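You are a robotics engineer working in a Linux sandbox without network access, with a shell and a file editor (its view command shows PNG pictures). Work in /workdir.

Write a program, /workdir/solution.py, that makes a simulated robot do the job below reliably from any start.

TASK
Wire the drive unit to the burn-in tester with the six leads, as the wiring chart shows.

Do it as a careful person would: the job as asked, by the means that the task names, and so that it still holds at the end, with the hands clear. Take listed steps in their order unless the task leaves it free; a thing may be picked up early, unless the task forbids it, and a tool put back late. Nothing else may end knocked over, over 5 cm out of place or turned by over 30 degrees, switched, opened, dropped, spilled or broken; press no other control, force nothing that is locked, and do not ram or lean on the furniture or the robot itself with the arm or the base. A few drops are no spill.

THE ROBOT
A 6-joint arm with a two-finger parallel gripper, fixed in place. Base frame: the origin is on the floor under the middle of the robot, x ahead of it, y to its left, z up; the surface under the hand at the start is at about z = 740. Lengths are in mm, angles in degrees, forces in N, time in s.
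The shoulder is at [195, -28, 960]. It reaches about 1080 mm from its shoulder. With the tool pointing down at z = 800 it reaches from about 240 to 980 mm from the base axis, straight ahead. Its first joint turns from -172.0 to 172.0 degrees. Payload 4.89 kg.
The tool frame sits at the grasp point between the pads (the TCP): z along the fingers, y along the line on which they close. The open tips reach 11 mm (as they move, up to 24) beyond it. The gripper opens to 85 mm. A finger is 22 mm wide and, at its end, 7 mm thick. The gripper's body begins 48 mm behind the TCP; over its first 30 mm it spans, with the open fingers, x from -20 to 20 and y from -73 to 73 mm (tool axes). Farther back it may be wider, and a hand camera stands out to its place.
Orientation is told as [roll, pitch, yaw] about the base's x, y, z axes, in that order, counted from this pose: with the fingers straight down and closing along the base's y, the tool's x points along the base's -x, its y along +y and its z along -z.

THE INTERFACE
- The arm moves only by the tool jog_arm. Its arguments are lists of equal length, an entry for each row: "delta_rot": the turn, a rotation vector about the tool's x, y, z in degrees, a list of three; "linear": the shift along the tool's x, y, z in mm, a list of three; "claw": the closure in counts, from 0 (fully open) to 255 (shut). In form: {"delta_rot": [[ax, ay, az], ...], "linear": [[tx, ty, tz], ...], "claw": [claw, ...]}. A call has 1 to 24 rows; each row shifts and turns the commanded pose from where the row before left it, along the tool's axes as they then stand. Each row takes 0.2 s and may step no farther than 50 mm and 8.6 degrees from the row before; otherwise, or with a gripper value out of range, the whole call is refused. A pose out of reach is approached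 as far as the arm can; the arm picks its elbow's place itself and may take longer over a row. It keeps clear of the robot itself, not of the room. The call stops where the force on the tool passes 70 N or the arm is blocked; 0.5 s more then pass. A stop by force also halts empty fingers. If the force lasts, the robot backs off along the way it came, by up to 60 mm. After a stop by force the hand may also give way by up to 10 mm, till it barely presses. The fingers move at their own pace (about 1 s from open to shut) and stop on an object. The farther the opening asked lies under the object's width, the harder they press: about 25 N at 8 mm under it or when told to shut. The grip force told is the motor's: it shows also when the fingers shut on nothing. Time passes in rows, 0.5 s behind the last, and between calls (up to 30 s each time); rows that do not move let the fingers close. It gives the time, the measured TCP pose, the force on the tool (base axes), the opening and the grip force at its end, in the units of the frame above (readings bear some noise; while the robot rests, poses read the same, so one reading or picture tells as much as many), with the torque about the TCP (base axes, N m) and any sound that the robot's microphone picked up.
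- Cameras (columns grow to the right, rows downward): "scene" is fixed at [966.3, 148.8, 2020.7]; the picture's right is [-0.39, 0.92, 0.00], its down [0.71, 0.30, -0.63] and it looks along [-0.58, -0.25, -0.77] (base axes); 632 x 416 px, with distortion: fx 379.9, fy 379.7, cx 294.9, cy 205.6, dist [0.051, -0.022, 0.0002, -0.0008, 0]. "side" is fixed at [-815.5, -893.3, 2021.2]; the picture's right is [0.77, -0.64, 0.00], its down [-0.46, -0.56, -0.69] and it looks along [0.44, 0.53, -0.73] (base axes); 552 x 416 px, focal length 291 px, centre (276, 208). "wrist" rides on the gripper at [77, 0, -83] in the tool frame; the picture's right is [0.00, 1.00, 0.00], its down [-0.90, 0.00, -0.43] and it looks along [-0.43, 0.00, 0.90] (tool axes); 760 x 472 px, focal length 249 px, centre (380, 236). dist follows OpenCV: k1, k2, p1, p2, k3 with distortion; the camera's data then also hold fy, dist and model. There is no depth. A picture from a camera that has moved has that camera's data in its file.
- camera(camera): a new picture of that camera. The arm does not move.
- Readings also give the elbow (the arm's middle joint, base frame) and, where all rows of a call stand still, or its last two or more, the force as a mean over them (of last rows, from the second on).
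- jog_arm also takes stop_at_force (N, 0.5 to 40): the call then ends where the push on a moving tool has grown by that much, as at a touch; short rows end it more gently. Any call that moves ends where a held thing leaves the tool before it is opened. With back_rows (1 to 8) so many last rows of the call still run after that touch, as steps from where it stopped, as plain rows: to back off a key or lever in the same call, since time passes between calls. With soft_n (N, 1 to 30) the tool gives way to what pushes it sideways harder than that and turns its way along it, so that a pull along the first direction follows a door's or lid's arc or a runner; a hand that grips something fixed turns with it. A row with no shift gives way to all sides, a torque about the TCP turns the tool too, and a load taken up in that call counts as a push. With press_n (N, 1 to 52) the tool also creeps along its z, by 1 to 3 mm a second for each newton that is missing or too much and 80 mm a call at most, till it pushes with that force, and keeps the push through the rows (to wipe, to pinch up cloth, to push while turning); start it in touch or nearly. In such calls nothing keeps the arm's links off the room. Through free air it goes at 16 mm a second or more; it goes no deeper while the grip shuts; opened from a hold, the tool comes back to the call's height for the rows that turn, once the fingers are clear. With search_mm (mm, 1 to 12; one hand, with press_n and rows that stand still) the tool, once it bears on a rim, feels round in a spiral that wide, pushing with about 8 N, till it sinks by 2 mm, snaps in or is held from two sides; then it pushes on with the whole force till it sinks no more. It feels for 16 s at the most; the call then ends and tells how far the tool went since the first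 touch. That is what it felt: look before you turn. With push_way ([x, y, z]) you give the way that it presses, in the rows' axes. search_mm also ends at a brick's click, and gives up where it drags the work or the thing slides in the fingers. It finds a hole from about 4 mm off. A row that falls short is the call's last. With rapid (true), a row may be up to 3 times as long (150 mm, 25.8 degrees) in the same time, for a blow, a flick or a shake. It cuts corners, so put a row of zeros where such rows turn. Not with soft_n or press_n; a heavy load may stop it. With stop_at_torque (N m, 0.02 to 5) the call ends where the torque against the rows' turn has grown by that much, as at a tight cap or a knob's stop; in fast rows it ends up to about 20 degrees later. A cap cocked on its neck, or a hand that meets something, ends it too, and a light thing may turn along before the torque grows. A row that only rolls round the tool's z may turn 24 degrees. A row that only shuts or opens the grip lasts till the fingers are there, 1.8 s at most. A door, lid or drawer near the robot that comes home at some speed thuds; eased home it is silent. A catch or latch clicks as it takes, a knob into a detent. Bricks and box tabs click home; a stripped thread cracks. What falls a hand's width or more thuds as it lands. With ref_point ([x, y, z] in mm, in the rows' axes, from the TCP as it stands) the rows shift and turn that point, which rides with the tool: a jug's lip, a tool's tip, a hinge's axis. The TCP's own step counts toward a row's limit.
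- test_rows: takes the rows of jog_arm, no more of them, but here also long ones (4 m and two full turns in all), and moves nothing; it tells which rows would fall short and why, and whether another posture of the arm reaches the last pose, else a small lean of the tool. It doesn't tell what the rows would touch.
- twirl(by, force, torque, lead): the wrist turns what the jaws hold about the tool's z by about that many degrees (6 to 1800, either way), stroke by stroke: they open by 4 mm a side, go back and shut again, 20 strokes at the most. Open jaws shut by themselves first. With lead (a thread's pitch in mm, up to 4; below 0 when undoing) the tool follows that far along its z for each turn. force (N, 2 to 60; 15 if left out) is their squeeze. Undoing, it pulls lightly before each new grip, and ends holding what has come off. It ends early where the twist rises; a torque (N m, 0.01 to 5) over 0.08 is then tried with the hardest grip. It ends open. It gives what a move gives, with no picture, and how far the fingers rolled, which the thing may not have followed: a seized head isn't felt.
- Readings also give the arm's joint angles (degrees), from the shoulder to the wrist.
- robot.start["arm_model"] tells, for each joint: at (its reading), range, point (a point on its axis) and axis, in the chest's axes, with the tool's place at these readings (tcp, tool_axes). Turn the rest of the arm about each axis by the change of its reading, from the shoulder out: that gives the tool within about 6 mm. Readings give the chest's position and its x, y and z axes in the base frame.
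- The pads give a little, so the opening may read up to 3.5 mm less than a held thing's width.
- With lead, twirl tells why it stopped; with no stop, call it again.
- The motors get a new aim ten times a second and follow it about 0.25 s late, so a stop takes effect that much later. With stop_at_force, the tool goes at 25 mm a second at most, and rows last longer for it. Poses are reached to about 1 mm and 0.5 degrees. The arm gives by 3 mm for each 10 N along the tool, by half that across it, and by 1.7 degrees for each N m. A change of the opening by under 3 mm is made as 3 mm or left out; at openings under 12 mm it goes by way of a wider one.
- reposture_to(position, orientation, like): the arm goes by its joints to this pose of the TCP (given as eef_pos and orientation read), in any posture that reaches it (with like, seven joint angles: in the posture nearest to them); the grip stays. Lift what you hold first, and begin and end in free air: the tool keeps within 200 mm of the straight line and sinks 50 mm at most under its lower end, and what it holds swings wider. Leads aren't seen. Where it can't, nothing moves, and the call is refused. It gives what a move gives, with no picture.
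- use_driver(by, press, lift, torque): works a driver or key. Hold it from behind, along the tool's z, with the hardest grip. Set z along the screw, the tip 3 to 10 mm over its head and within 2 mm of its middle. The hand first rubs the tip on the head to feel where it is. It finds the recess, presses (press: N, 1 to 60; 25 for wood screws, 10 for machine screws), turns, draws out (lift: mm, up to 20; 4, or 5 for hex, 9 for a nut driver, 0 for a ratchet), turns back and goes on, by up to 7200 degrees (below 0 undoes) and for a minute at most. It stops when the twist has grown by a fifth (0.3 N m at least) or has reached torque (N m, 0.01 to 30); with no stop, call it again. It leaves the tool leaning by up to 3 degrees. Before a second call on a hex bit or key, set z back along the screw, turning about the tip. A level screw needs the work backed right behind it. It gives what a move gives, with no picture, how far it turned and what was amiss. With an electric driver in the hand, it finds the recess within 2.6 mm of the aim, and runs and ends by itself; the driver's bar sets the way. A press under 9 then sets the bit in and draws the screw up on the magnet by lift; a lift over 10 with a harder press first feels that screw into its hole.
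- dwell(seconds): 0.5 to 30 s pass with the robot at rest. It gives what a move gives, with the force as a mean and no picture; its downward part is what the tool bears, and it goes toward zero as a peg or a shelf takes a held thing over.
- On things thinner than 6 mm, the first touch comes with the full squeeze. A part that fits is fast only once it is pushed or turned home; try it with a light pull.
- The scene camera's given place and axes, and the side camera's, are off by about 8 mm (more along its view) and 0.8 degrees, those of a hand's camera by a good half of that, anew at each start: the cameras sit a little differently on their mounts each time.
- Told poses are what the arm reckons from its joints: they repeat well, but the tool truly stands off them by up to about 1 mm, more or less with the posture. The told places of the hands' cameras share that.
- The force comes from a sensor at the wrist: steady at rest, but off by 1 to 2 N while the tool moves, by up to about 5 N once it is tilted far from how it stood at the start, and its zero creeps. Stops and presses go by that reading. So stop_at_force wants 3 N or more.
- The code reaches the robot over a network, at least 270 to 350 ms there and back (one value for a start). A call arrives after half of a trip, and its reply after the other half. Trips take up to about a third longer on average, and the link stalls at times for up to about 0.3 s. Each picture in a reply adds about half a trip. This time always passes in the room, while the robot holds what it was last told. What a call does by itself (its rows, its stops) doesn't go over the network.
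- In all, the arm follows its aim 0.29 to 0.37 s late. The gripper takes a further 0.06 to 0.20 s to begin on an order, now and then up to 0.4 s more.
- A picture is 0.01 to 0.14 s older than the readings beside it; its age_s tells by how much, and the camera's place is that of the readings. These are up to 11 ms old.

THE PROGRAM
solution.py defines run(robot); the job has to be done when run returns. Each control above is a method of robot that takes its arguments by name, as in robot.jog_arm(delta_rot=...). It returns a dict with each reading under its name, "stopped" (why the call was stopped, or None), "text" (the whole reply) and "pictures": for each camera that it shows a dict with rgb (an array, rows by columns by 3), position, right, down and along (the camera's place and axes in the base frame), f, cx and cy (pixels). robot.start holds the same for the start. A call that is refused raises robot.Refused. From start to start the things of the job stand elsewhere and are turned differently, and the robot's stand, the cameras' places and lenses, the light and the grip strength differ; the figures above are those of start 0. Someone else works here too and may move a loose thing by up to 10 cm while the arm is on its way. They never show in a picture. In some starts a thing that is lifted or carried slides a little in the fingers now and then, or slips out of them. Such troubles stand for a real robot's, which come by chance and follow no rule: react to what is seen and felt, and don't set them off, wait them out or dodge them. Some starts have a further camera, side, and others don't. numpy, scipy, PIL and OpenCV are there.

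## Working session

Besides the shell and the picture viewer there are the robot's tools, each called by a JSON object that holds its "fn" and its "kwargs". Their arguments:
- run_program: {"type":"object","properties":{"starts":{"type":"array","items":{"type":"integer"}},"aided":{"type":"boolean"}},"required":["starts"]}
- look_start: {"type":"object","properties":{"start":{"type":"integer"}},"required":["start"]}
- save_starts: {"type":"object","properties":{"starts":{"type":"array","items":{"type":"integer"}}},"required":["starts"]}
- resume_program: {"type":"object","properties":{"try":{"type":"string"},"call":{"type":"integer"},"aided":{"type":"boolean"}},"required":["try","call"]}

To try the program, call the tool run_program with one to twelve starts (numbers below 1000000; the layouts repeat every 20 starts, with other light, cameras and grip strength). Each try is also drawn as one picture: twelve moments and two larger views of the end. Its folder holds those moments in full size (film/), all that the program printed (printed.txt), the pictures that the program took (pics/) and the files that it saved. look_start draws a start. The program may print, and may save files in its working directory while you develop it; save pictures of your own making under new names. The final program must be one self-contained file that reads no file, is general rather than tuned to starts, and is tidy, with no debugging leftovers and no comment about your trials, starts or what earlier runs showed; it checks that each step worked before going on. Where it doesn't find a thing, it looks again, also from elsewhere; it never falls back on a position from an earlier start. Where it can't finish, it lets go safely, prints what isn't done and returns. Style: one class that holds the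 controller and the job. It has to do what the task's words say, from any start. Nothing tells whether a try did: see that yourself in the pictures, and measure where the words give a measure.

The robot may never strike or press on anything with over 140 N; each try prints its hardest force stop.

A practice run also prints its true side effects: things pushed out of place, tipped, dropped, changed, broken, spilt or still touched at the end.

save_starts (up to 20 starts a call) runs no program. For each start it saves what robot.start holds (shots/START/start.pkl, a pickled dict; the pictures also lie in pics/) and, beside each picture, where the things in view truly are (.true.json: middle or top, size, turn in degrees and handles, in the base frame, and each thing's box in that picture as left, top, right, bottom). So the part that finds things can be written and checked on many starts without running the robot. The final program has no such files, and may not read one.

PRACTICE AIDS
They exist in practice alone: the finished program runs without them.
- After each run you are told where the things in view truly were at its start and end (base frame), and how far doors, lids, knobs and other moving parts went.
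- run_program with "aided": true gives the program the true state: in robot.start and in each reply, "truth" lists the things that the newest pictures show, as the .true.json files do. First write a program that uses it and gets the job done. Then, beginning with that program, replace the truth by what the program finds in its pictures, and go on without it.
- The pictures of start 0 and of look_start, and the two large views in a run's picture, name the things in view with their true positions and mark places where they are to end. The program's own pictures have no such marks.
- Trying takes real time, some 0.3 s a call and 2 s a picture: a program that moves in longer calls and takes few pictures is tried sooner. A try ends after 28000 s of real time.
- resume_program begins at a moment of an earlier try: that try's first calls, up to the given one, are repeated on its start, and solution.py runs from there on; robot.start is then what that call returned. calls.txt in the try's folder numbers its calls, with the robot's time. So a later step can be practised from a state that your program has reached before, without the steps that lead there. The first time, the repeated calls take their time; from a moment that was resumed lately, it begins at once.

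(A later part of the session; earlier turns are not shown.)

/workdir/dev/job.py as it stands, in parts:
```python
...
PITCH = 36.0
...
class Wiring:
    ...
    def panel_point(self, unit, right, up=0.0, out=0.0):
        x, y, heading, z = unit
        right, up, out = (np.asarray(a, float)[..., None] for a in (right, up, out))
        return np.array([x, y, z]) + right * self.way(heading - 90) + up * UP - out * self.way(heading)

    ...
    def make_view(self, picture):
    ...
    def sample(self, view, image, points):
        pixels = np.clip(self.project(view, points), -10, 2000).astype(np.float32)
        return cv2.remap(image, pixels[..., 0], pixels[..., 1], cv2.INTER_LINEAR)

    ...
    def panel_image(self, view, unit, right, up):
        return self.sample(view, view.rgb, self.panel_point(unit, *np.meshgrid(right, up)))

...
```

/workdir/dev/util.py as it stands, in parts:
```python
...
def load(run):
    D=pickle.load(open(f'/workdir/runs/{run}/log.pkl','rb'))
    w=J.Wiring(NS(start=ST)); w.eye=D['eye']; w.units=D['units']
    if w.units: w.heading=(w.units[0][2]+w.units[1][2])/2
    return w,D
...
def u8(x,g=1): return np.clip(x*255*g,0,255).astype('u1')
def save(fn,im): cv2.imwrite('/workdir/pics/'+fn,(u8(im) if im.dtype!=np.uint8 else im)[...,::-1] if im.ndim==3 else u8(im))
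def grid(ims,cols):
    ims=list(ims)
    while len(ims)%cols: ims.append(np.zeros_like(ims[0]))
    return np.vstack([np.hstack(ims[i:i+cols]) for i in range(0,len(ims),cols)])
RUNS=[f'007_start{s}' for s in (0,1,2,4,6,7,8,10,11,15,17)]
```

View /workdir/pics/a.png

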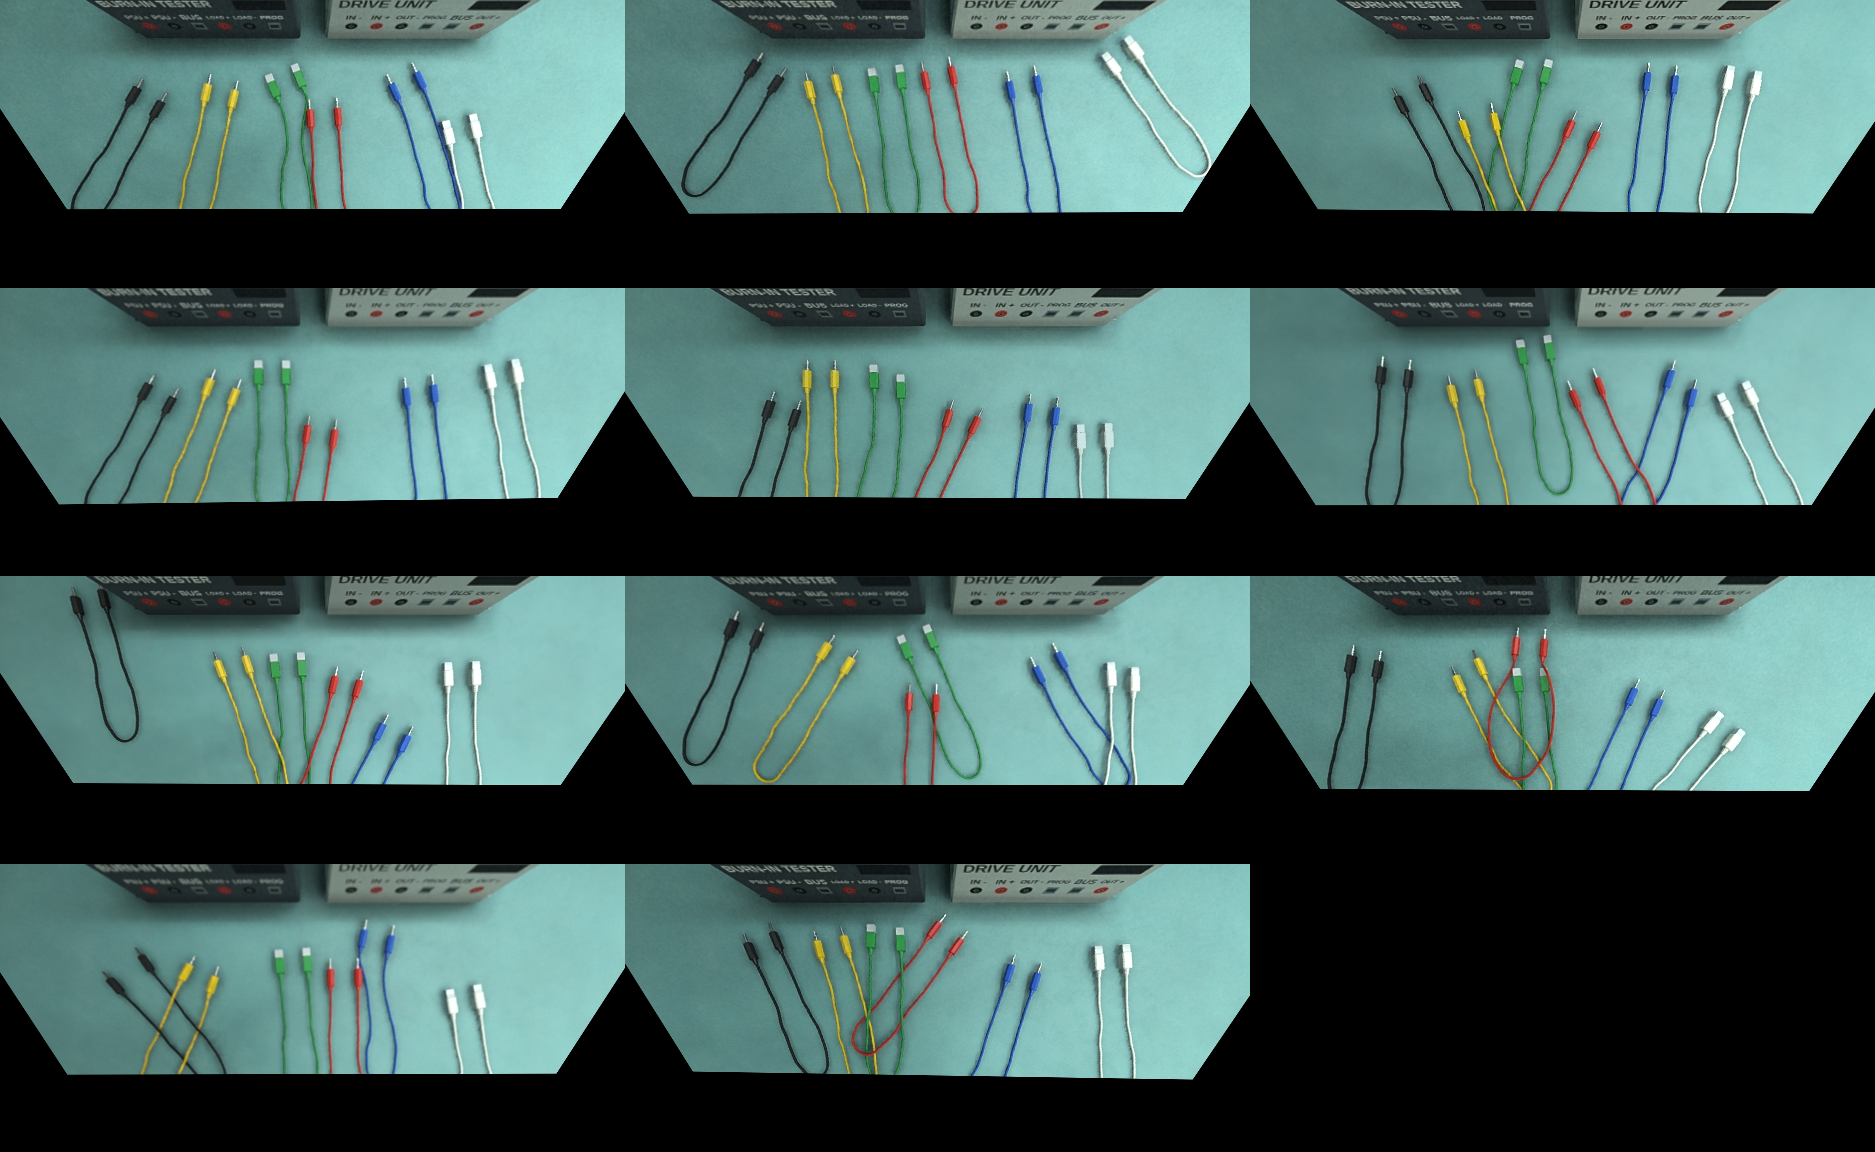

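```bash
cd /workdir && ls && ls dev runs && cat dev/job.py
```

```text
dev
montage.py
pics
runs
shots
solution.py
start0
dev:
ba0.py
e1.py
e2.py
e3.py
e4.py
e5.py
e6.py
geo.py
job.py
lib0.py
mont.py
util.py

runs:
002_start3
003_start3
004_start3
005_start3
006_start3
007_start0
007_start1
007_start10
007_start11
007_start12
007_start15
007_start17
007_start2
007_start4
007_start6
007_start7
007_start8
008_start12
import itertools
from types import SimpleNamespace

import cv2
import numpy as np
from scipy.optimize import least_squares, linear_sum_assignment
from scipy.spatial.transform import Rotation

UP = np.array([0.0, 0.0, 1.0])
TOOL_DOWN = np.diag([-1.0, 1.0, -1.0])
BENCH_Z = 740.0
BENCH_RGB = np.array([0.42, 0.62, 0.60], np.float32)
SOCKET_Z = BENCH_Z + 40.0
PITCH = 36.0
CLEAR_ROWS = 250


class Wiring:
    def __init__(self, robot):
        self.robot = robot
        self.claw = 0
        self.eye = np.zeros(6)
        self.sightings = []
        self.units = []
        self.read(robot.start)
        self.aim, self.aim_rot = self.pos, self.rot

    # ------------------------------------------------------------ geometry
    @staticmethod
    def way(heading):
        return np.array([np.cos(np.radians(heading)), np.sin(np.radians(heading)), 0.0])

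    @staticmethod
    def attitude(heading, tilt=0.0, roll=0.0):
        return Rotation.from_euler("ZXY", [heading, roll, -tilt], degrees=True).as_matrix() @ TOOL_DOWN

    def spot(self, ahead, left, z):
        return ahead * self.way(self.heading) + left * self.way(self.heading + 90) + z * UP

    def panel_point(self, unit, right, up=0.0, out=0.0):
        x, y, heading, z = unit
        right, up, out = (np.asarray(a, float)[..., None] for a in (right, up, out))
        return np.array([x, y, z]) + right * self.way(heading - 90) + up * UP - out * self.way(heading)

    # ------------------------------------------------------------ motion
    def read(self, reply):
        self.reply = reply
        self.pos = np.array(reply["eef_pos"], float)
        self.rot = Rotation.from_euler("xyz", reply["orientation"], degrees=True).as_matrix() @ TOOL_DOWN
        self.force = np.array(reply.get("mean force", reply["force"]), float)
        self.opening = reply["opening"]

    def move(self, *legs, step=45.0, rest=0, **options):
        pos, rot = self.aim, self.aim_rot
        rows = []
        for goal, goal_rot in legs:
            goal_rot = rot if goal_rot is None else goal_rot
            turn = Rotation.from_matrix(rot.T @ goal_rot).as_rotvec(degrees=True)
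            count = int(np.ceil(max(np.linalg.norm(goal - pos) / step, np.linalg.norm(turn) / 8.4, 1)))
            shift = (goal - pos) / count
            for _ in range(count):
                linear = rot.T @ shift
                pos, rot = pos + shift, rot @ Rotation.from_rotvec(turn / count, degrees=True).as_matrix()
                rows.append((linear.tolist(), (turn / count).tolist(), pos, rot))
        rows += [([0, 0, 0], [0, 0, 0], pos, rot)] * rest
        while rows:
            batch, rows = rows[:24], rows[24:]
            self.read(self.robot.jog_arm(linear=[r[0] for r in batch], delta_rot=[r[1] for r in batch],
                                         claw=[self.claw] * len(batch), **options))
            self.aim, self.aim_rot = batch[-1][2:]
            if self.reply["stopped"] or np.linalg.norm(self.pos - self.aim) > 15:
                self.aim, self.aim_rot = self.pos, self.rot
                return False
        return True

    # ------------------------------------------------------------ pictures
    def look(self):
        return self.make_view(self.robot.camera(camera="wrist")["pictures"]["wrist"])

    def make_view(self, picture):
        rgb = picture["rgb"].astype(np.float32) / 255
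        red, green, blue = cv2.split(cv2.blur(rgb, (5, 5)))
        teal = (green > 1.15 * red) & (green > 0.2) & (np.abs(blue - green) < 0.2 * green)
        if teal.mean() > 0.02:
            rgb *= BENCH_RGB / np.median(rgb[teal], axis=0)
        return SimpleNamespace(rgb=rgb, teal=teal, told=np.array(picture["position"], float), f=picture["f"],
                               axes=np.array([picture["right"], picture["down"], picture["along"]], float).T,
                               centre=np.array([picture["cx"], picture["cy"]]) - 0.5)

    def camera(self, view, eye=None):
        eye = self.eye if eye is None else eye
        return view.told + view.axes @ eye[:3], view.axes @ cv2.Rodrigues(np.radians(eye[3:]))[0]

    def project(self, view, points, eye=None):
        place, axes = self.camera(view, eye)
        local = (points - place) @ axes
        return view.centre + view.f * local[..., :2] / np.maximum(local[..., 2:], 1.0)

    def rays(self, view, pixels):
        flat = (np.asarray(pixels, float) - view.centre) / view.f
        return np.concatenate([flat, np.ones_like(flat[..., :1])], -1) @ self.camera(view)[1].T

    def at_height(self, view, pixels, z):
        place, rays = self.camera(view)[0], self.rays(view, pixels)
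        return place + rays * (z - place[2]) / np.minimum(rays[..., 2:], -1e-3)

    def sample(self, view, image, points):
        pixels = np.clip(self.project(view, points), -10, 2000).astype(np.float32)
        return cv2.remap(image, pixels[..., 0], pixels[..., 1], cv2.INTER_LINEAR)

    # ------------------------------------------------------------ bench and units
    def find_bench(self, view):
        """Find the bench's front edge: the longest straight stretch of its outline that faces the robot."""
        teal = cv2.morphologyEx(view.teal.astype(np.uint8), cv2.MORPH_OPEN, np.ones((7, 7)))
        outlines = cv2.findContours(teal, cv2.RETR_EXTERNAL, cv2.CHAIN_APPROX_NONE)[0]
        if not outlines:
            return False
        pixels = max(outlines, key=cv2.contourArea)[:, 0]
        pixels = pixels[np.all((pixels > 3) & (pixels < np.array(teal.shape[::-1]) - 4), axis=1)]
        points = np.unique(np.round(self.at_height(view, pixels, BENCH_Z)[:, :2] / 5) * 5, axis=0)
        if len(points) < 50:
            return False
        edges = []
        for heading in np.arange(-180, 180, 1.0):
            ahead = points @ self.way(heading)[:2]
            if ahead.min() > 150:
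                edges.append((np.sum(ahead < ahead.min() + 12), heading, ahead.min()))
        if not edges or max(edges)[0] < 30:
            return False
        _, self.heading, self.edge = max(edges)
        return True

    def panel_image(self, view, unit, right, up):
        return self.sample(view, view.rgb, self.panel_point(unit, *np.meshgrid(right, up)))

    def symmetry(self, view, unit, right, reach):
        span = np.arange(-reach - 11, reach + 11.5, 0.5)
        patch = self.panel_image(view, unit, right + span, span)
        patch = cv2.GaussianBlur(patch, (0, 0), 1.0)[::2, ::2]
        disc = np.hypot(*np.mgrid[-11:12, -11:12]) <= 11.5
        windows = np.lib.stride_tricks.sliding_window_view(patch, (23, 23), (0, 1))[..., disc]
        windows = windows - windows.mean(-1, keepdims=True)
        return (windows * windows[..., ::-1]).mean((2, 3)) / ((windows ** 2).mean((2, 3)) + 1e-4)

    def find_units(self, view):
        red, green, blue = cv2.split(view.rgb)
        mask = ((red > 1.6 * np.maximum(green, blue)) & (red > 0.15)).astype(np.uint8)
        _, _, stats, centres = cv2.connectedComponentsWithStats(mask)
        rings = []
        for (_, _, width, height, area), centre in zip(stats[1:], centres[1:]):
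            point = self.at_height(view, centre, SOCKET_Z)
            size = 17 * view.f / ((point - view.told) @ view.axes[:, 2])
            if area > 10 and 0.6 * size < width < 1.6 * size and height < 1.6 * size:
                rings.append(point)
        found = []
        for a, b in itertools.permutations(rings, 2):
            gap = np.linalg.norm(b - a)
            steps = int(round(gap / PITCH))
            heading = np.degrees(np.arctan2(b[1] - a[1], b[0] - a[0])) + 90
            if 1 <= steps <= 5 and abs(gap - steps * PITCH) < 8 and self.way(heading) @ self.way(self.heading) > 0.7:
                for first in range(6 - steps):
                    middle = (a + b) / 2 + (2.5 - first - steps / 2) * PITCH * self.way(heading - 90)
                    unit = np.array([middle[0], middle[1], heading, SOCKET_Z])
                    scores = [self.symmetry(view, unit, (i - 2.5) * PITCH, 3).max() for i in range(6)]
                    found.append((np.mean(scores), unit))
        units = []
        for score, unit in sorted(found, key=lambda f: -f[0]):
            if score > 0.65 and all(np.linalg.norm(unit[:2] - u[:2]) > 6 * PITCH for u in units):
                units.append(unit)
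        if len(units) < 2:
            return False
        self.units = sorted(units[:2], key=lambda u: u[:2] @ self.way(self.heading - 90)[:2])
        return True

    def sight_sockets(self, view, reach=8):
        seen = 0
        for number, unit in enumerate(self.units):
            for index in range(6):
                right = (index - 2.5) * PITCH
                centre = self.panel_point(unit, right)
                column, row = self.project(view, centre)
                sight = centre - view.told
                if not (25 < column < 735 and 25 < row < CLEAR_ROWS + 10) or np.linalg.norm(sight) > 480 \
                        or sight @ self.way(unit[2]) < 0.45 * np.linalg.norm(sight):
                    continue
                score = self.symmetry(view, unit, right, reach)
                j, i = np.unravel_index(score.argmax(), score.shape)
                if score[j, i] < 0.7 or not (0 < i < 2 * reach and 0 < j < 2 * reach):
                    continue
                di, dj = ((a - c) / (2 * (a - 2 * b + c)) for a, b, c in (score[j, i - 1:i + 2], score[j - 1:j + 2, i]))
                pixel = self.project(view, self.panel_point(unit, right + i + di - reach, j + dj - reach))
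                self.sightings.append((view, number, right, pixel))
                seen += 1
        return seen

    def calibrate(self):
        def misfit(x):
            units = x[6:].reshape(2, 4)
            errors = [self.project(view, self.panel_point(units[number], right), x[:6]) - pixel
                      for view, number, right, pixel in self.sightings]
            return np.r_[np.concatenate(errors) / 0.7, x[:3] / 5, x[3:6] / 0.3, (units[:, 3] - SOCKET_Z) / 0.3]

        fit = least_squares(misfit, np.r_[self.eye, np.ravel(self.units)], loss="soft_l1")
        self.eye, self.units = fit.x[:6], list(fit.x[6:].reshape(2, 4))
        return np.median(np.abs(fit.fun))

    def survey(self):
        views = [self.make_view(self.robot.start["pictures"]["wrist"])]
        self.find_bench(views[0])
        for left in (0, 150, -150):
            self.move((self.spot(self.edge + 150, left, 1020), self.attitude(self.heading, 35)))
            views.append(self.look())
            if self.find_units(views[-1]):
                break
        else:
            return False
        self.sight_sockets(views[-1])
        middle = (self.units[0] + self.units[1]) / 2
        self.move((self.panel_point(middle, 0, 200, 150), self.attitude(middle[2], 62)))
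        self.chart_view = self.look()
        self.sight_sockets(self.chart_view)
        self.calibrate()
        self.label_views = [[], []]
        for number, right, up, out, turn, tilt in ((0, -40, 130, 50, -35, 25), (0, 0, 90, 50, 0, 50),
                                                   (1, 0, 90, 50, 0, 50), (1, 40, 130, 50, 35, 25)):
            unit = self.units[number]
            self.move((self.panel_point(unit, right, up, out), self.attitude(unit[2] + turn, tilt)))
            view = self.look()
            self.label_views[number].append(view)
            self.sight_sockets(view)
            self.calibrate()
        return True
```

```bash
cd /workdir; echo ----; cat dev/util.py; echo ----; cat dev/e5.py; echo ----; cat dev/e3.py; echo ---; cat dev/mont.py
```

```text
----
import sys,pickle,glob,json,importlib.util,numpy as np,cv2,time
from types import SimpleNamespace as NS
np.set_printoptions(precision=2,suppress=True,linewidth=200)
spec=importlib.util.spec_from_file_location('job','/workdir/dev/job.py');J=importlib.util.module_from_spec(spec);spec.loader.exec_module(J)
ST=pickle.load(open('/workdir/shots/0/start.pkl','rb'))
def load(run):
    D=pickle.load(open(f'/workdir/runs/{run}/log.pkl','rb'))
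    w=J.Wiring(NS(start=ST)); w.eye=D['eye']; w.units=D['units']
    if w.units: w.heading=(w.units[0][2]+w.units[1][2])/2
    return w,D
def truth(s):
    T={}
    for f in glob.glob(f'/workdir/shots/{s%20}/pics/*.true.json'):
        for t in json.load(open(f))['things']: T[(t['name'],tuple(t['centre']))]=t
    return [(k[0].split()[0],np.array(t['centre']),t['yaw']+90) for k,t in T.items() if 'plug' in k[0]]
def u8(x,g=1): return np.clip(x*255*g,0,255).astype('u1')
def save(fn,im): cv2.imwrite('/workdir/pics/'+fn,(u8(im) if im.dtype!=np.uint8 else im)[...,::-1] if im.ndim==3 else u8(im))
def grid(ims,cols):
    ims=list(ims)
    while len(ims)%cols: ims.append(np.zeros_like(ims[0]))
    return np.vstack([np.hstack(ims[i:i+cols]) for i in range(0,len(ims),cols)])
RUNS=[f'007_start{s}' for s in (0,1,2,4,6,7,8,10,11,15,17)]
----

import pickle
class Dev(Wiring):
    def __init__(s,r):
        s.log=[]; super().__init__(r)
    def make_view(s,pic):
        s.log.append(dict(pic=pic,p=s.pos,R=s.rot,opening=s.opening)); return super().make_view(pic)
def run(robot):
    w=Dev(robot)
    try:
        ok=w.survey()
        m=(w.units[0]+w.units[1])/2
        w.move((w.panel_point(m,0,220,90),w.attitude(m[2],0)));w.look()
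        print(ok,w.heading,round(w.edge),np.round(w.eye,2),np.round(w.units,1).tolist(),len(w.sightings),round(w.calibrate(),2))
    finally:
        pickle.dump(dict(log=w.log,eye=w.eye,units=w.units),open('log.pkl','wb'))
----
z=np.array([0,0,1.])
def hd(y): return np.array([np.cos(np.radians(y)),np.sin(np.radians(y)),0])
class Arm2(Arm):
    # tracks the commanded pose
    def __init__(s,r):
        super().__init__(r); s.cp=s.p.copy(); s.cR=s.R.copy()
    def go(s,p,R=None,step=40,astep=8,claw=None,hold=0,**kw):
        R=s.cR if R is None else R
        if claw is not None: s.claw=claw
        L,A=s.rows(p,R,step,astep,s.cp,s.cR)
        L+=[[0,0,0]]*hold;A+=[[0,0,0]]*hold
        for i in range(0,len(L),24):
            t=time.time()
            d=s.take(s.r.jog_arm(linear=L[i:i+24],delta_rot=A[i:i+24],claw=[s.claw]*len(L[i:i+24]),**kw))
            B=Rot.from_euler('z',45,degrees=True).as_matrix()
            print('go',B@np.array(p),'err',B@(s.p-p),'rot',Rot.from_matrix(R.T@s.R).as_rotvec(degrees=True).round(1),'F',(B@d['force']).round(1),'T',(B@d['torque']).round(2),'op',d['opening'],d['gripper_force'],d['stopped'] or '',[ (k,v) for k,v in d.items() if 'sound' in k],'t',d['time_s'],round(time.time()-t,1))
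            if d['stopped']: break
        s.cp,s.cR=(s.p.copy(),s.R.copy()) if d['stopped'] else (np.array(p,float),R)
        return d
def sock(k):
    c=np.array([689.89,-415.23,780.5]) if k<6 else np.array([484.32,-620.17,780.5])
    return c+(k%6-2.5)*36*hd(-135)
TH=15
def pick(a,c,y,L,back):
    # c: middle of the whole plug, L its length; finger-tip centre goes 'back' behind the tip
    R=ori(y,TH); tip=np.r_[c,0]+hd(y)*L/2
    t=tip-back*hd(y); t[2]=740+1+11*np.sin(np.radians(TH))
    p=t-23.5*R[:,2]
    a.go(p+70*z,R,claw=175); a.go(p+15*z); a.look('pre'); a.go(p,step=5)
    a.go(p,claw=255,hold=2); a.look('grip')
    off=tip.copy(); off[2]=746 if L==44 else 745.5
    off=a.R.T@(off-a.p); off[1]=0
    a.go(a.cp+50*z,step=20); a.look('lift')
    return off
def insert(a,k,off,depth,dy=0,dz=0):
    R=ori(-45,TH); s=sock(k)+dy*hd(45)+dz*z; u=hd(-45)
    a.go(s-40*u-R@off+15*z,R,step=25)
    a.go(s-6*u-R@off,step=15); a.look('front')
    for d in np.arange(0,depth+8,2):
        r=a.go(s+d*u-R@off,step=1,hold=2)
        if r['force']@u<-25: break
    a.look('in')
    a.go(a.cp,claw=200,hold=2); a.look('open')
    a.go(a.cp+60*z-20*u,step=20); a.look('after'); a.look('scene','scene')
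    a.go(a.cp+120*z-100*u,ori(-45,10)); a.look('after2')
def run(robot):
    a=Arm2(robot)
    off=pick(a,[664,-347],-35,44,32); insert(a,3,off,16)
    off=pick(a,[568.5,-399],-24,38,27); insert(a,5,off,12)
    a.save()
---
import sys,cv2,numpy as np,glob
# usage: mont.py out cols scale rot180 files...
out,cols,sc,rot=sys.argv[1],int(sys.argv[2]),float(sys.argv[3]),int(sys.argv[4])
ims=[]
for f in sys.argv[5:]:
    im=cv2.imread(f)
    if rot: im=im[::-1,::-1]
    im=cv2.resize(im,None,fx=sc,fy=sc,interpolation=cv2.INTER_CUBIC if sc>1 else cv2.INTER_AREA)
    if ims and im.shape!=ims[0].shape: im=cv2.resize(im,ims[0].shape[1::-1])
    cv2.putText(im,'/'.join(f.split('/')[1::2])[-30:],(5,15),0,0.5,(0,255,255),1)
    ims.append(im)
while len(ims)%cols: ims.append(np.zeros_like(ims[0]))
cv2.imwrite(out,np.vstack([np.hstack(ims[i:i+cols]) for i in range(0,len(ims),cols)]))
```

```bash
cd /workdir && cat > dev/t1.py <<'E'
from util import *
w,D=load('007_start1')
ims=[u8(w.make_view(D['log'][i]['pic']).rgb) for i in (1,2,4,5,6,7)]
save('t1.png',grid([im[::-1,::-1] for im in ims],2))
print(D['log'][2]['pic'].keys())
E
cd dev && python t1.py
```

```text
dict_keys(['position', 'right', 'down', 'along', 'f', 'cx', 'cy', 'age_s', 'rgb'])
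```

View /workdir/pics/t1.png

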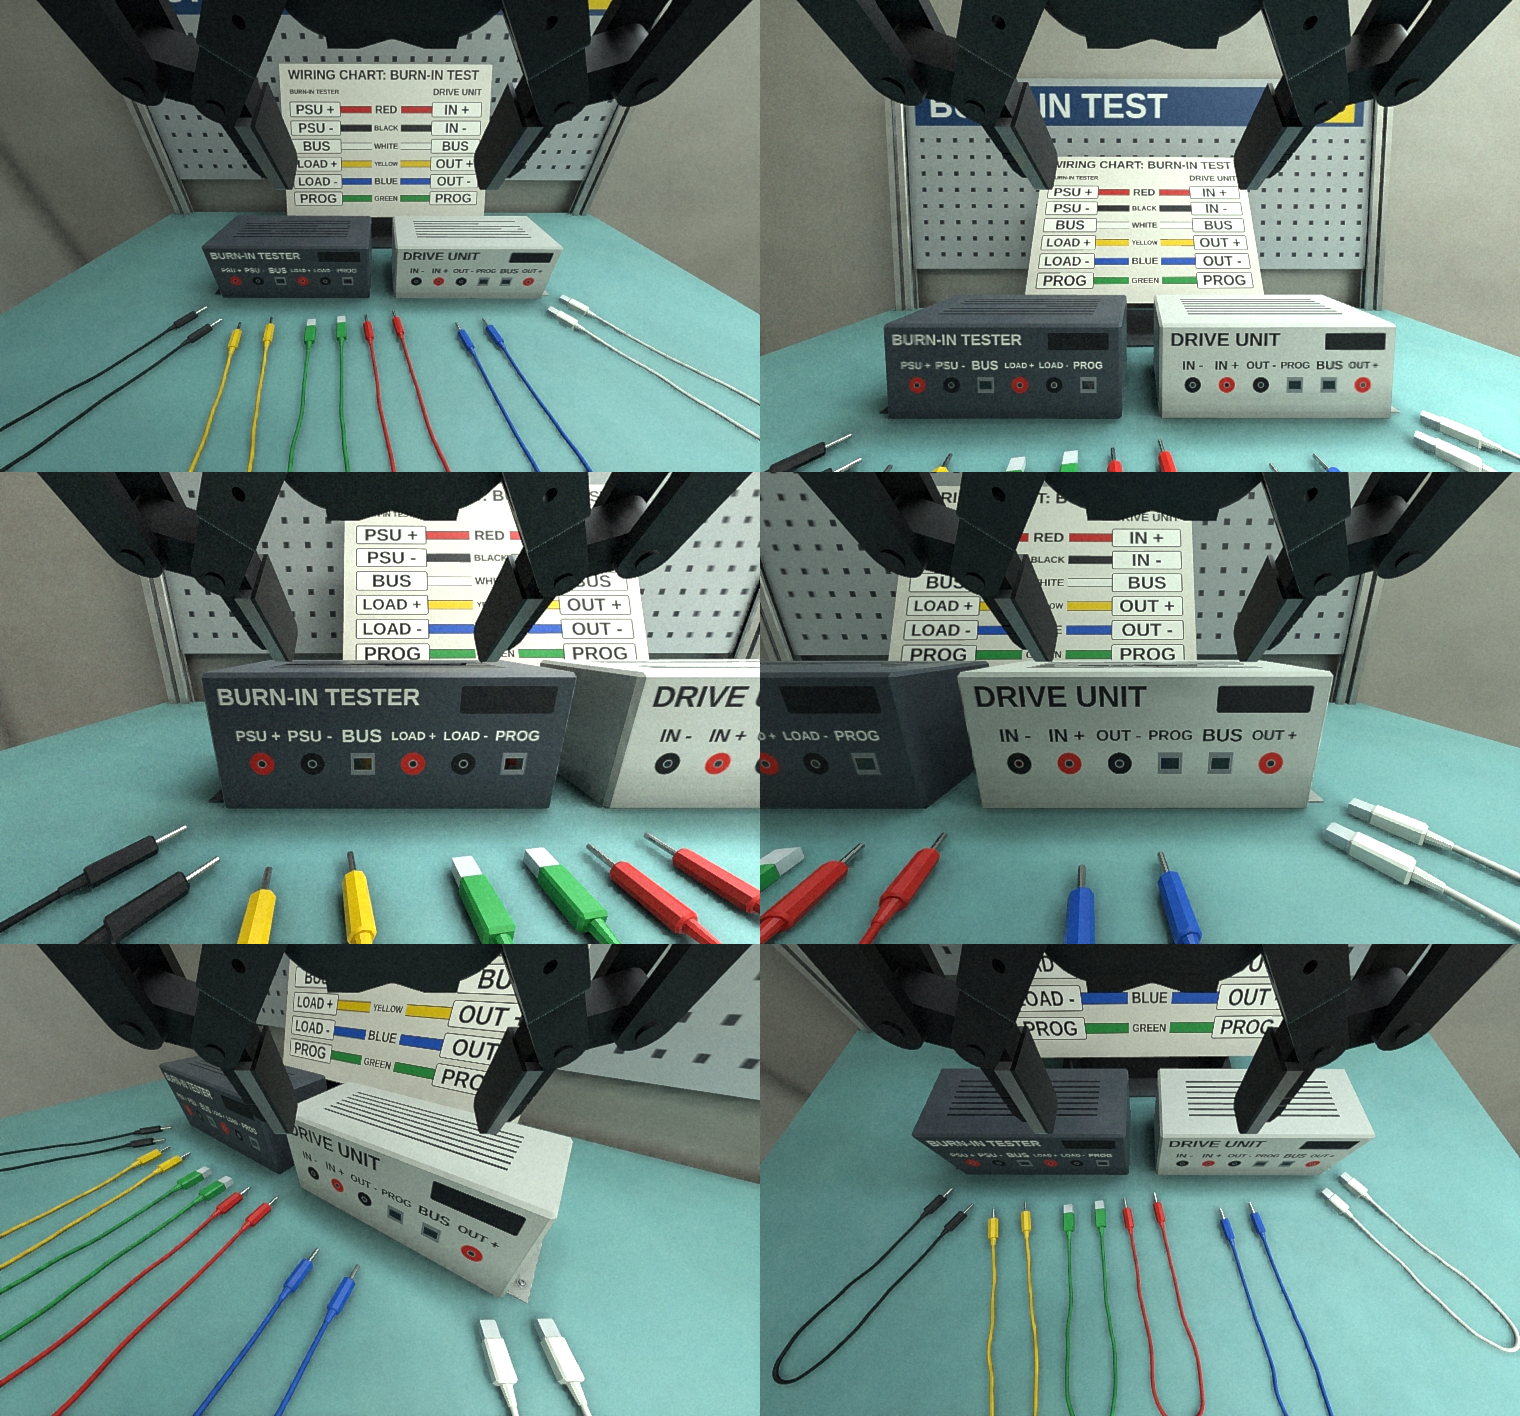

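```bash
cd /workdir/dev && cat > t2.py <<'E'
from util import *
ims=[]
for r in RUNS:
    w,D=load(r)
    v=w.make_view(D['log'][2]['pic'])
    m=(w.units[0]+w.units[1])/2
    R,U=np.meshgrid(np.arange(-230,230,1.),np.arange(380,20,-1.))
    im=w.sample(v,v.rgb,w.panel_point(m,R,U,-220-0.2*(U-200)))
    ims.append(u8(im,.8))
save('t1.png',grid(ims,4))
E
python t2.py
```

```text
(no output)
```

View /workdir/pics/t1.png

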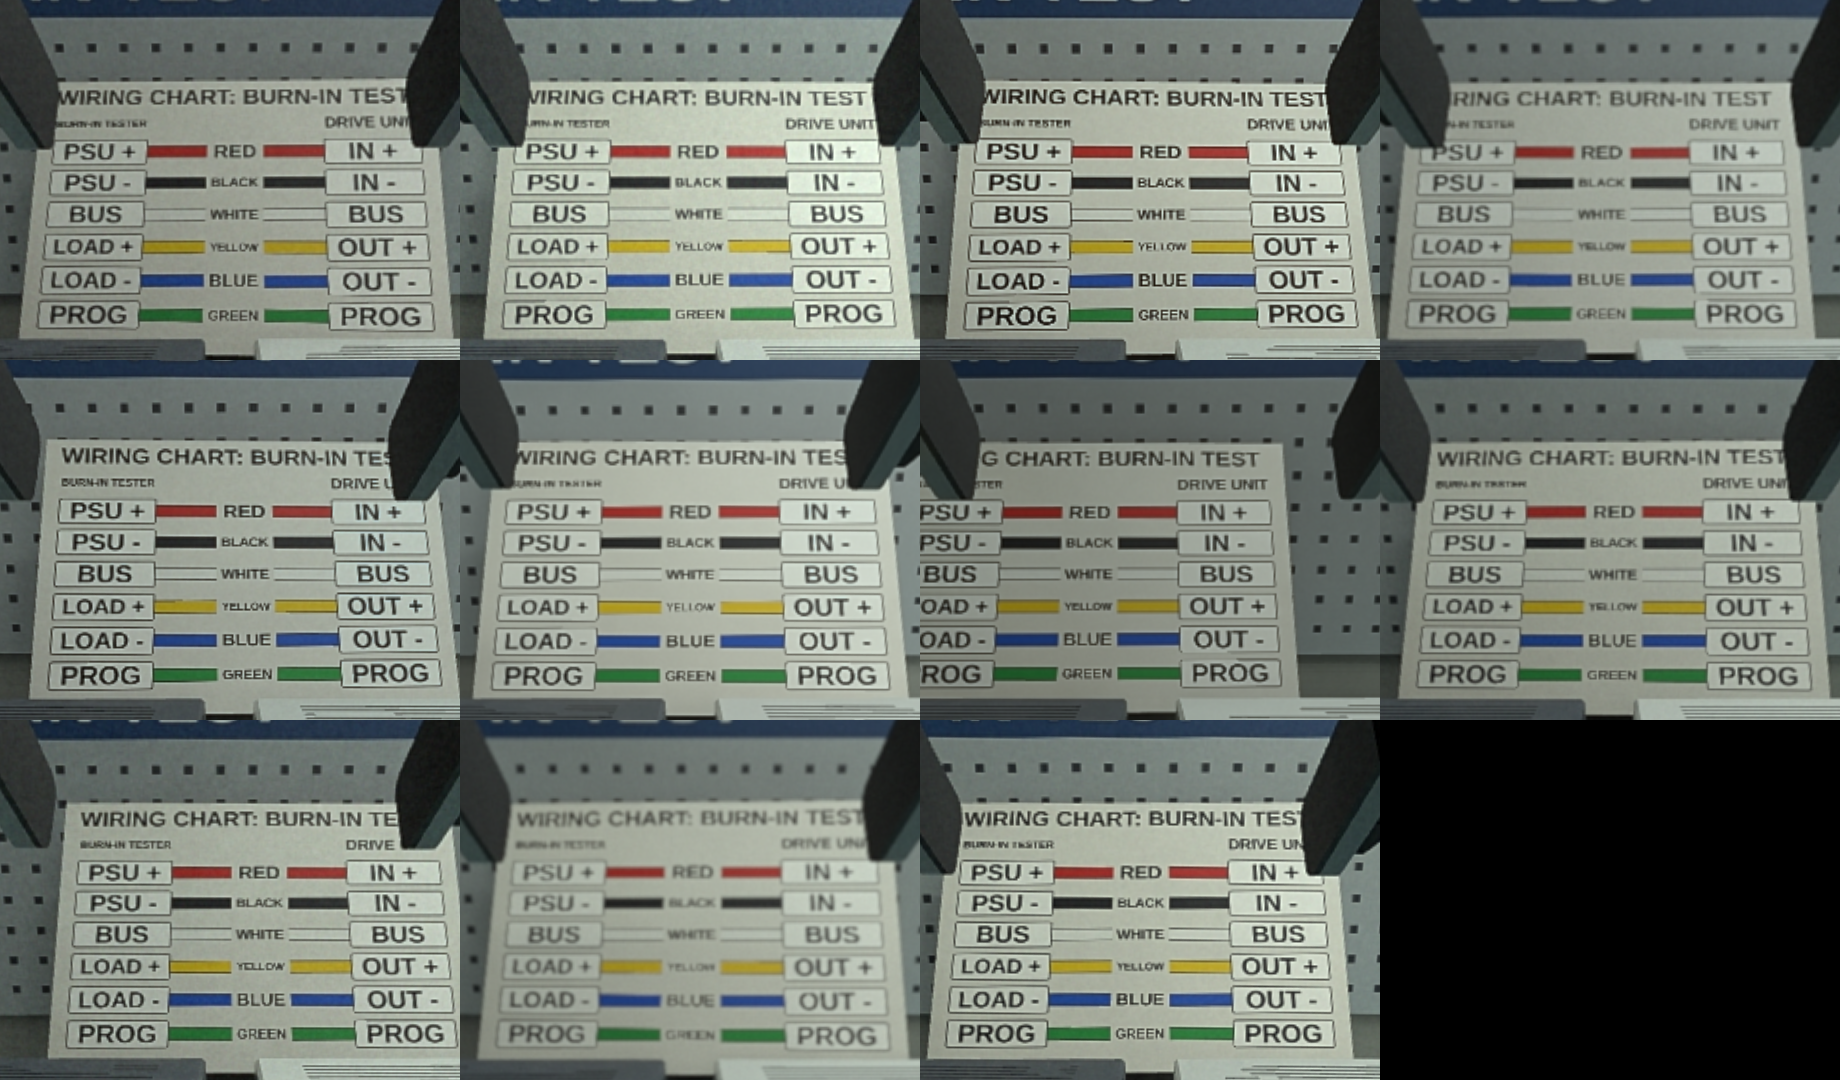

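```bash
cd /workdir/dev && cat >> job.py <<'E'

    # ------------------------------------------------------------ chart
    @staticmethod
    def hues(rgb):
        """How strongly each pixel shows each of the four vivid lead colours, from 0 to 1."""
        red, green, blue = cv2.split(rgb + 0.02)
        ratios = {"red": red / np.maximum(green, blue),
                  "yellow": np.minimum(red, green) / np.maximum(blue, 2 * (red - green)),
                  "green": green / np.maximum(red, blue) * 1.15,
                  "blue": blue / np.maximum(red, green) * 1.15}
        return {colour: np.clip((ratio - 1.25) / 0.6, 0, 1) for colour, ratio in ratios.items()}

    @staticmethod
    def word(patch):
        """The lettering in a patch, cut to its outline and brought to a standard size."""
        grey = cv2.GaussianBlur(patch.mean(2), (0, 0), 1.0)
        ink = np.abs(grey - np.median(np.r_[grey[0], grey[-1]]))
        strong = ink > 0.45 * np.percentile(ink, 98)
        rows, columns = np.flatnonzero(strong.mean(1) > 0.12), np.flatnonzero(strong.mean(0) > 0.05)
        if len(rows) < 4 or len(columns) < 4:
            return np.zeros((24, 96), np.float32)
        return cv2.resize(ink[rows[0]:rows[-1] + 1, columns[0]:columns[-1] + 1], (96, 24))

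    @staticmethod
    def likeness(word, other):
        word, other = (cv2.GaussianBlur(w, (0, 0), 1.5) for w in (word, other))
        frame = cv2.copyMakeBorder(word, 2, 2, 4, 4, cv2.BORDER_CONSTANT)
        return max(cv2.matchTemplate(frame, cv2.resize(other, (width, 24)), cv2.TM_CCOEFF_NORMED).max()
                   for width in (92, 96, 100))

    def chart_rows(self, view):
        """Find the chart by its pairs of coloured bars. Gives each colour's two labels and the chart's offset."""
        right, up = np.meshgrid(np.arange(-350.0, 350), np.arange(400.0, 20, -1))
        sheet = self.sample(view, view.rgb, self.panel_point(self.middle, right, up, -220))
        masks = {colour: hue > 0.5 for colour, hue in self.hues(sheet).items()}
        grey = sheet.max(2)
        masks["black"] = grey < 0.4 * cv2.morphologyEx(grey, cv2.MORPH_CLOSE, np.ones((25, 1)))
        bars = {}
        for colour, mask in masks.items():
            mask = cv2.morphologyEx(mask.astype(np.uint8), cv2.MORPH_OPEN, np.ones((5, 25)))
            _, _, stats, centres = cv2.connectedComponentsWithStats(mask)
            found = [c for c, s in zip(centres, stats) if 40 < s[2] < 85 and s[3] < 22]
            pairs = [(a, b) for a, b in itertools.permutations(found, 2)
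                     if 90 < b[0] - a[0] < 150 and abs(b[1] - a[1]) < 20]
            if len(pairs) != 1:
                return None
            bars[colour] = np.array(pairs[0])
        heights = np.sort([pair[:, 1].mean() for pair in bars.values()])
        rows = {colour: round((pair[:, 1].mean() - heights[0]) / np.median(np.diff(heights)))
                for colour, pair in bars.items()}
        flat = [(side * 60, rows[colour] * 32) for colour in bars for side in (-1, 1)]
        warp = cv2.findHomography(np.array(flat, float), np.concatenate(list(bars.values())))[0]

        def label(row, side):
            grid = np.dstack(np.meshgrid(side * 137 + np.arange(-42, 42, 0.5), row * 32 + np.arange(-10, 10, 0.5)))
            return cv2.remap(sheet, cv2.perspectiveTransform(grid, warp).astype(np.float32), None, cv2.INTER_LINEAR)

        spare = [row for row in range(max(rows.values()) - 5, 6) if row not in rows.values()]
        if warp is None or not spare:
            return None
        rows["white"] = max(spare, key=lambda row: min(label(row, side).std() for side in (-1, 1)))
        words = {colour: [self.word(label(row, side)) for side in (-1, 1)] for colour, row in rows.items()}
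        return words, np.mean(list(bars.values()), (0, 1))[0] - 350

    def panel_words(self, view, number):
        return [self.word(self.panel_image(view, self.units[number], (index - 2.5) * PITCH + np.arange(-17.4, 17.5, 0.2),
                                           np.arange(28, 13, -0.2))) for index in range(6)]
E
cat > t2.py <<'E'
from util import *
ims=[]
for r in RUNS:
    w,D=load(r)
    v=w.make_view(D['log'][2]['pic'])
    w.middle=(w.units[0]+w.units[1])/2
    res=w.chart_rows(v)
    if res is None: print(r,'none'); continue
    words,off=res
    col=[]
    for n in (0,1):
        pw=w.panel_words(w.make_view(D['log'][4+n]['pic']),n)
        S=np.array([[w.likeness(words[c][n],p) for p in pw] for c in words])
        a,b=J.linear_sum_assignment(-S)
        best=S[a,b].sum()
        mar=min(best-S[a,list(p)].sum() for p in J.itertools.permutations(range(6)) if list(p)!=list(b))
        print(r,round(off),dict(zip(words,b.tolist())),S[a,b].min().round(2),round(mar,2))
        col.append(np.hstack([np.vstack([np.pad(x/x.max(),2) for x in (words[c][n],pw[i])]) for c,i in zip(words,b)]))
    ims.append(np.hstack(col))
save('t1.png',np.vstack(ims))
E
python t2.py
```

```text
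007_start0 4 {'red': 0, 'yellow': 3, 'green': 5, 'blue': 4, 'black': 1, 'white': 2} 0.93 0.28
007_start0 4 {'red': 1, 'yellow': 5, 'green': 3, 'blue': 2, 'black': 0, 'white': 4} 0.94 0.33
007_start1 9 {'red': 0, 'yellow': 3, 'green': 5, 'blue': 4, 'black': 1, 'white': 2} 0.91 0.2
007_start1 9 {'red': 1, 'yellow': 5, 'green': 3, 'blue': 2, 'black': 0, 'white': 4} 0.96 0.3
007_start2 12 {'red': 0, 'yellow': 3, 'green': 5, 'blue': 4, 'black': 1, 'white': 2} 0.95 0.34
007_start2 12 {'red': 1, 'yellow': 5, 'green': 3, 'blue': 2, 'black': 0, 'white': 4} 0.95 0.33
007_start4 -9 {'red': 0, 'yellow': 3, 'green': 5, 'blue': 4, 'black': 1, 'white': 2} 0.72 0.31
007_start4 -9 {'red': 1, 'yellow': 5, 'green': 3, 'blue': 2, 'black': 0, 'white': 4} 0.92 0.26
007_start6 15 {'red': 0, 'yellow': 3, 'green': 5, 'blue': 4, 'black': 1, 'white': 2} 0.91 0.25
007_start6 15 {'red': 1, 'yellow': 5, 'green': 3, 'blue': 2, 'black': 0, 'white': 4} 0.94 0.42
007_start7 0 {'red': 0, 'yellow': 3, 'green': 5, 'blue': 4, 'black': 1, 'white': 2} 0.9 0.25
007_start7 0 {'red': 1, 'yellow': 5, 'green': 3, 'blue': 2, 'black': 0, 'white': 4} 0.94 0.32
007_start8 -63 {'red': 0, 'yellow': 3, 'green': 5, 'blue': 4, 'black': 1, 'white': 2} 0.93 0.27
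007_start8 -63 {'red': 1, 'yellow': 5, 'green': 3, 'blue': 2, 'black': 0, 'white': 4} 0.94 0.29
007_start10 3 {'red': 0, 'yellow': 3, 'green': 5, 'blue': 4, 'black': 1, 'white': 2} 0.89 0.24
007_start10 3 {'red': 1, 'yellow': 5, 'green': 3, 'blue': 2, 'black': 0, 'white': 4} 0.88 0.34
007_start11 31 {'red': 0, 'yellow': 3, 'green': 5, 'blue': 4, 'black': 1, 'white': 2} 0.92 0.21
007_start11 31 {'red': 1, 'yellow': 5, 'green': 3, 'blue': 2, 'black': 0, 'white': 4} 0.93 0.31
007_start15 1 {'red': 0, 'yellow': 3, 'green': 5, 'blue': 4, 'black': 1, 'white': 2} 0.84 0.14
007_start15 1 {'red': 1, 'yellow': 5, 'green': 3, 'blue': 2, 'black': 0, 'white': 4} 0.92 0.29
007_start17 -10 {'red': 0, 'yellow': 3, 'green': 5, 'blue': 4, 'black': 1, 'white': 2} 0.93 0.25
007_start17 -10 {'red': 1, 'yellow': 5, 'green': 3, 'blue': 2, 'black': 0, 'white': 4} 0.31 0.31
```

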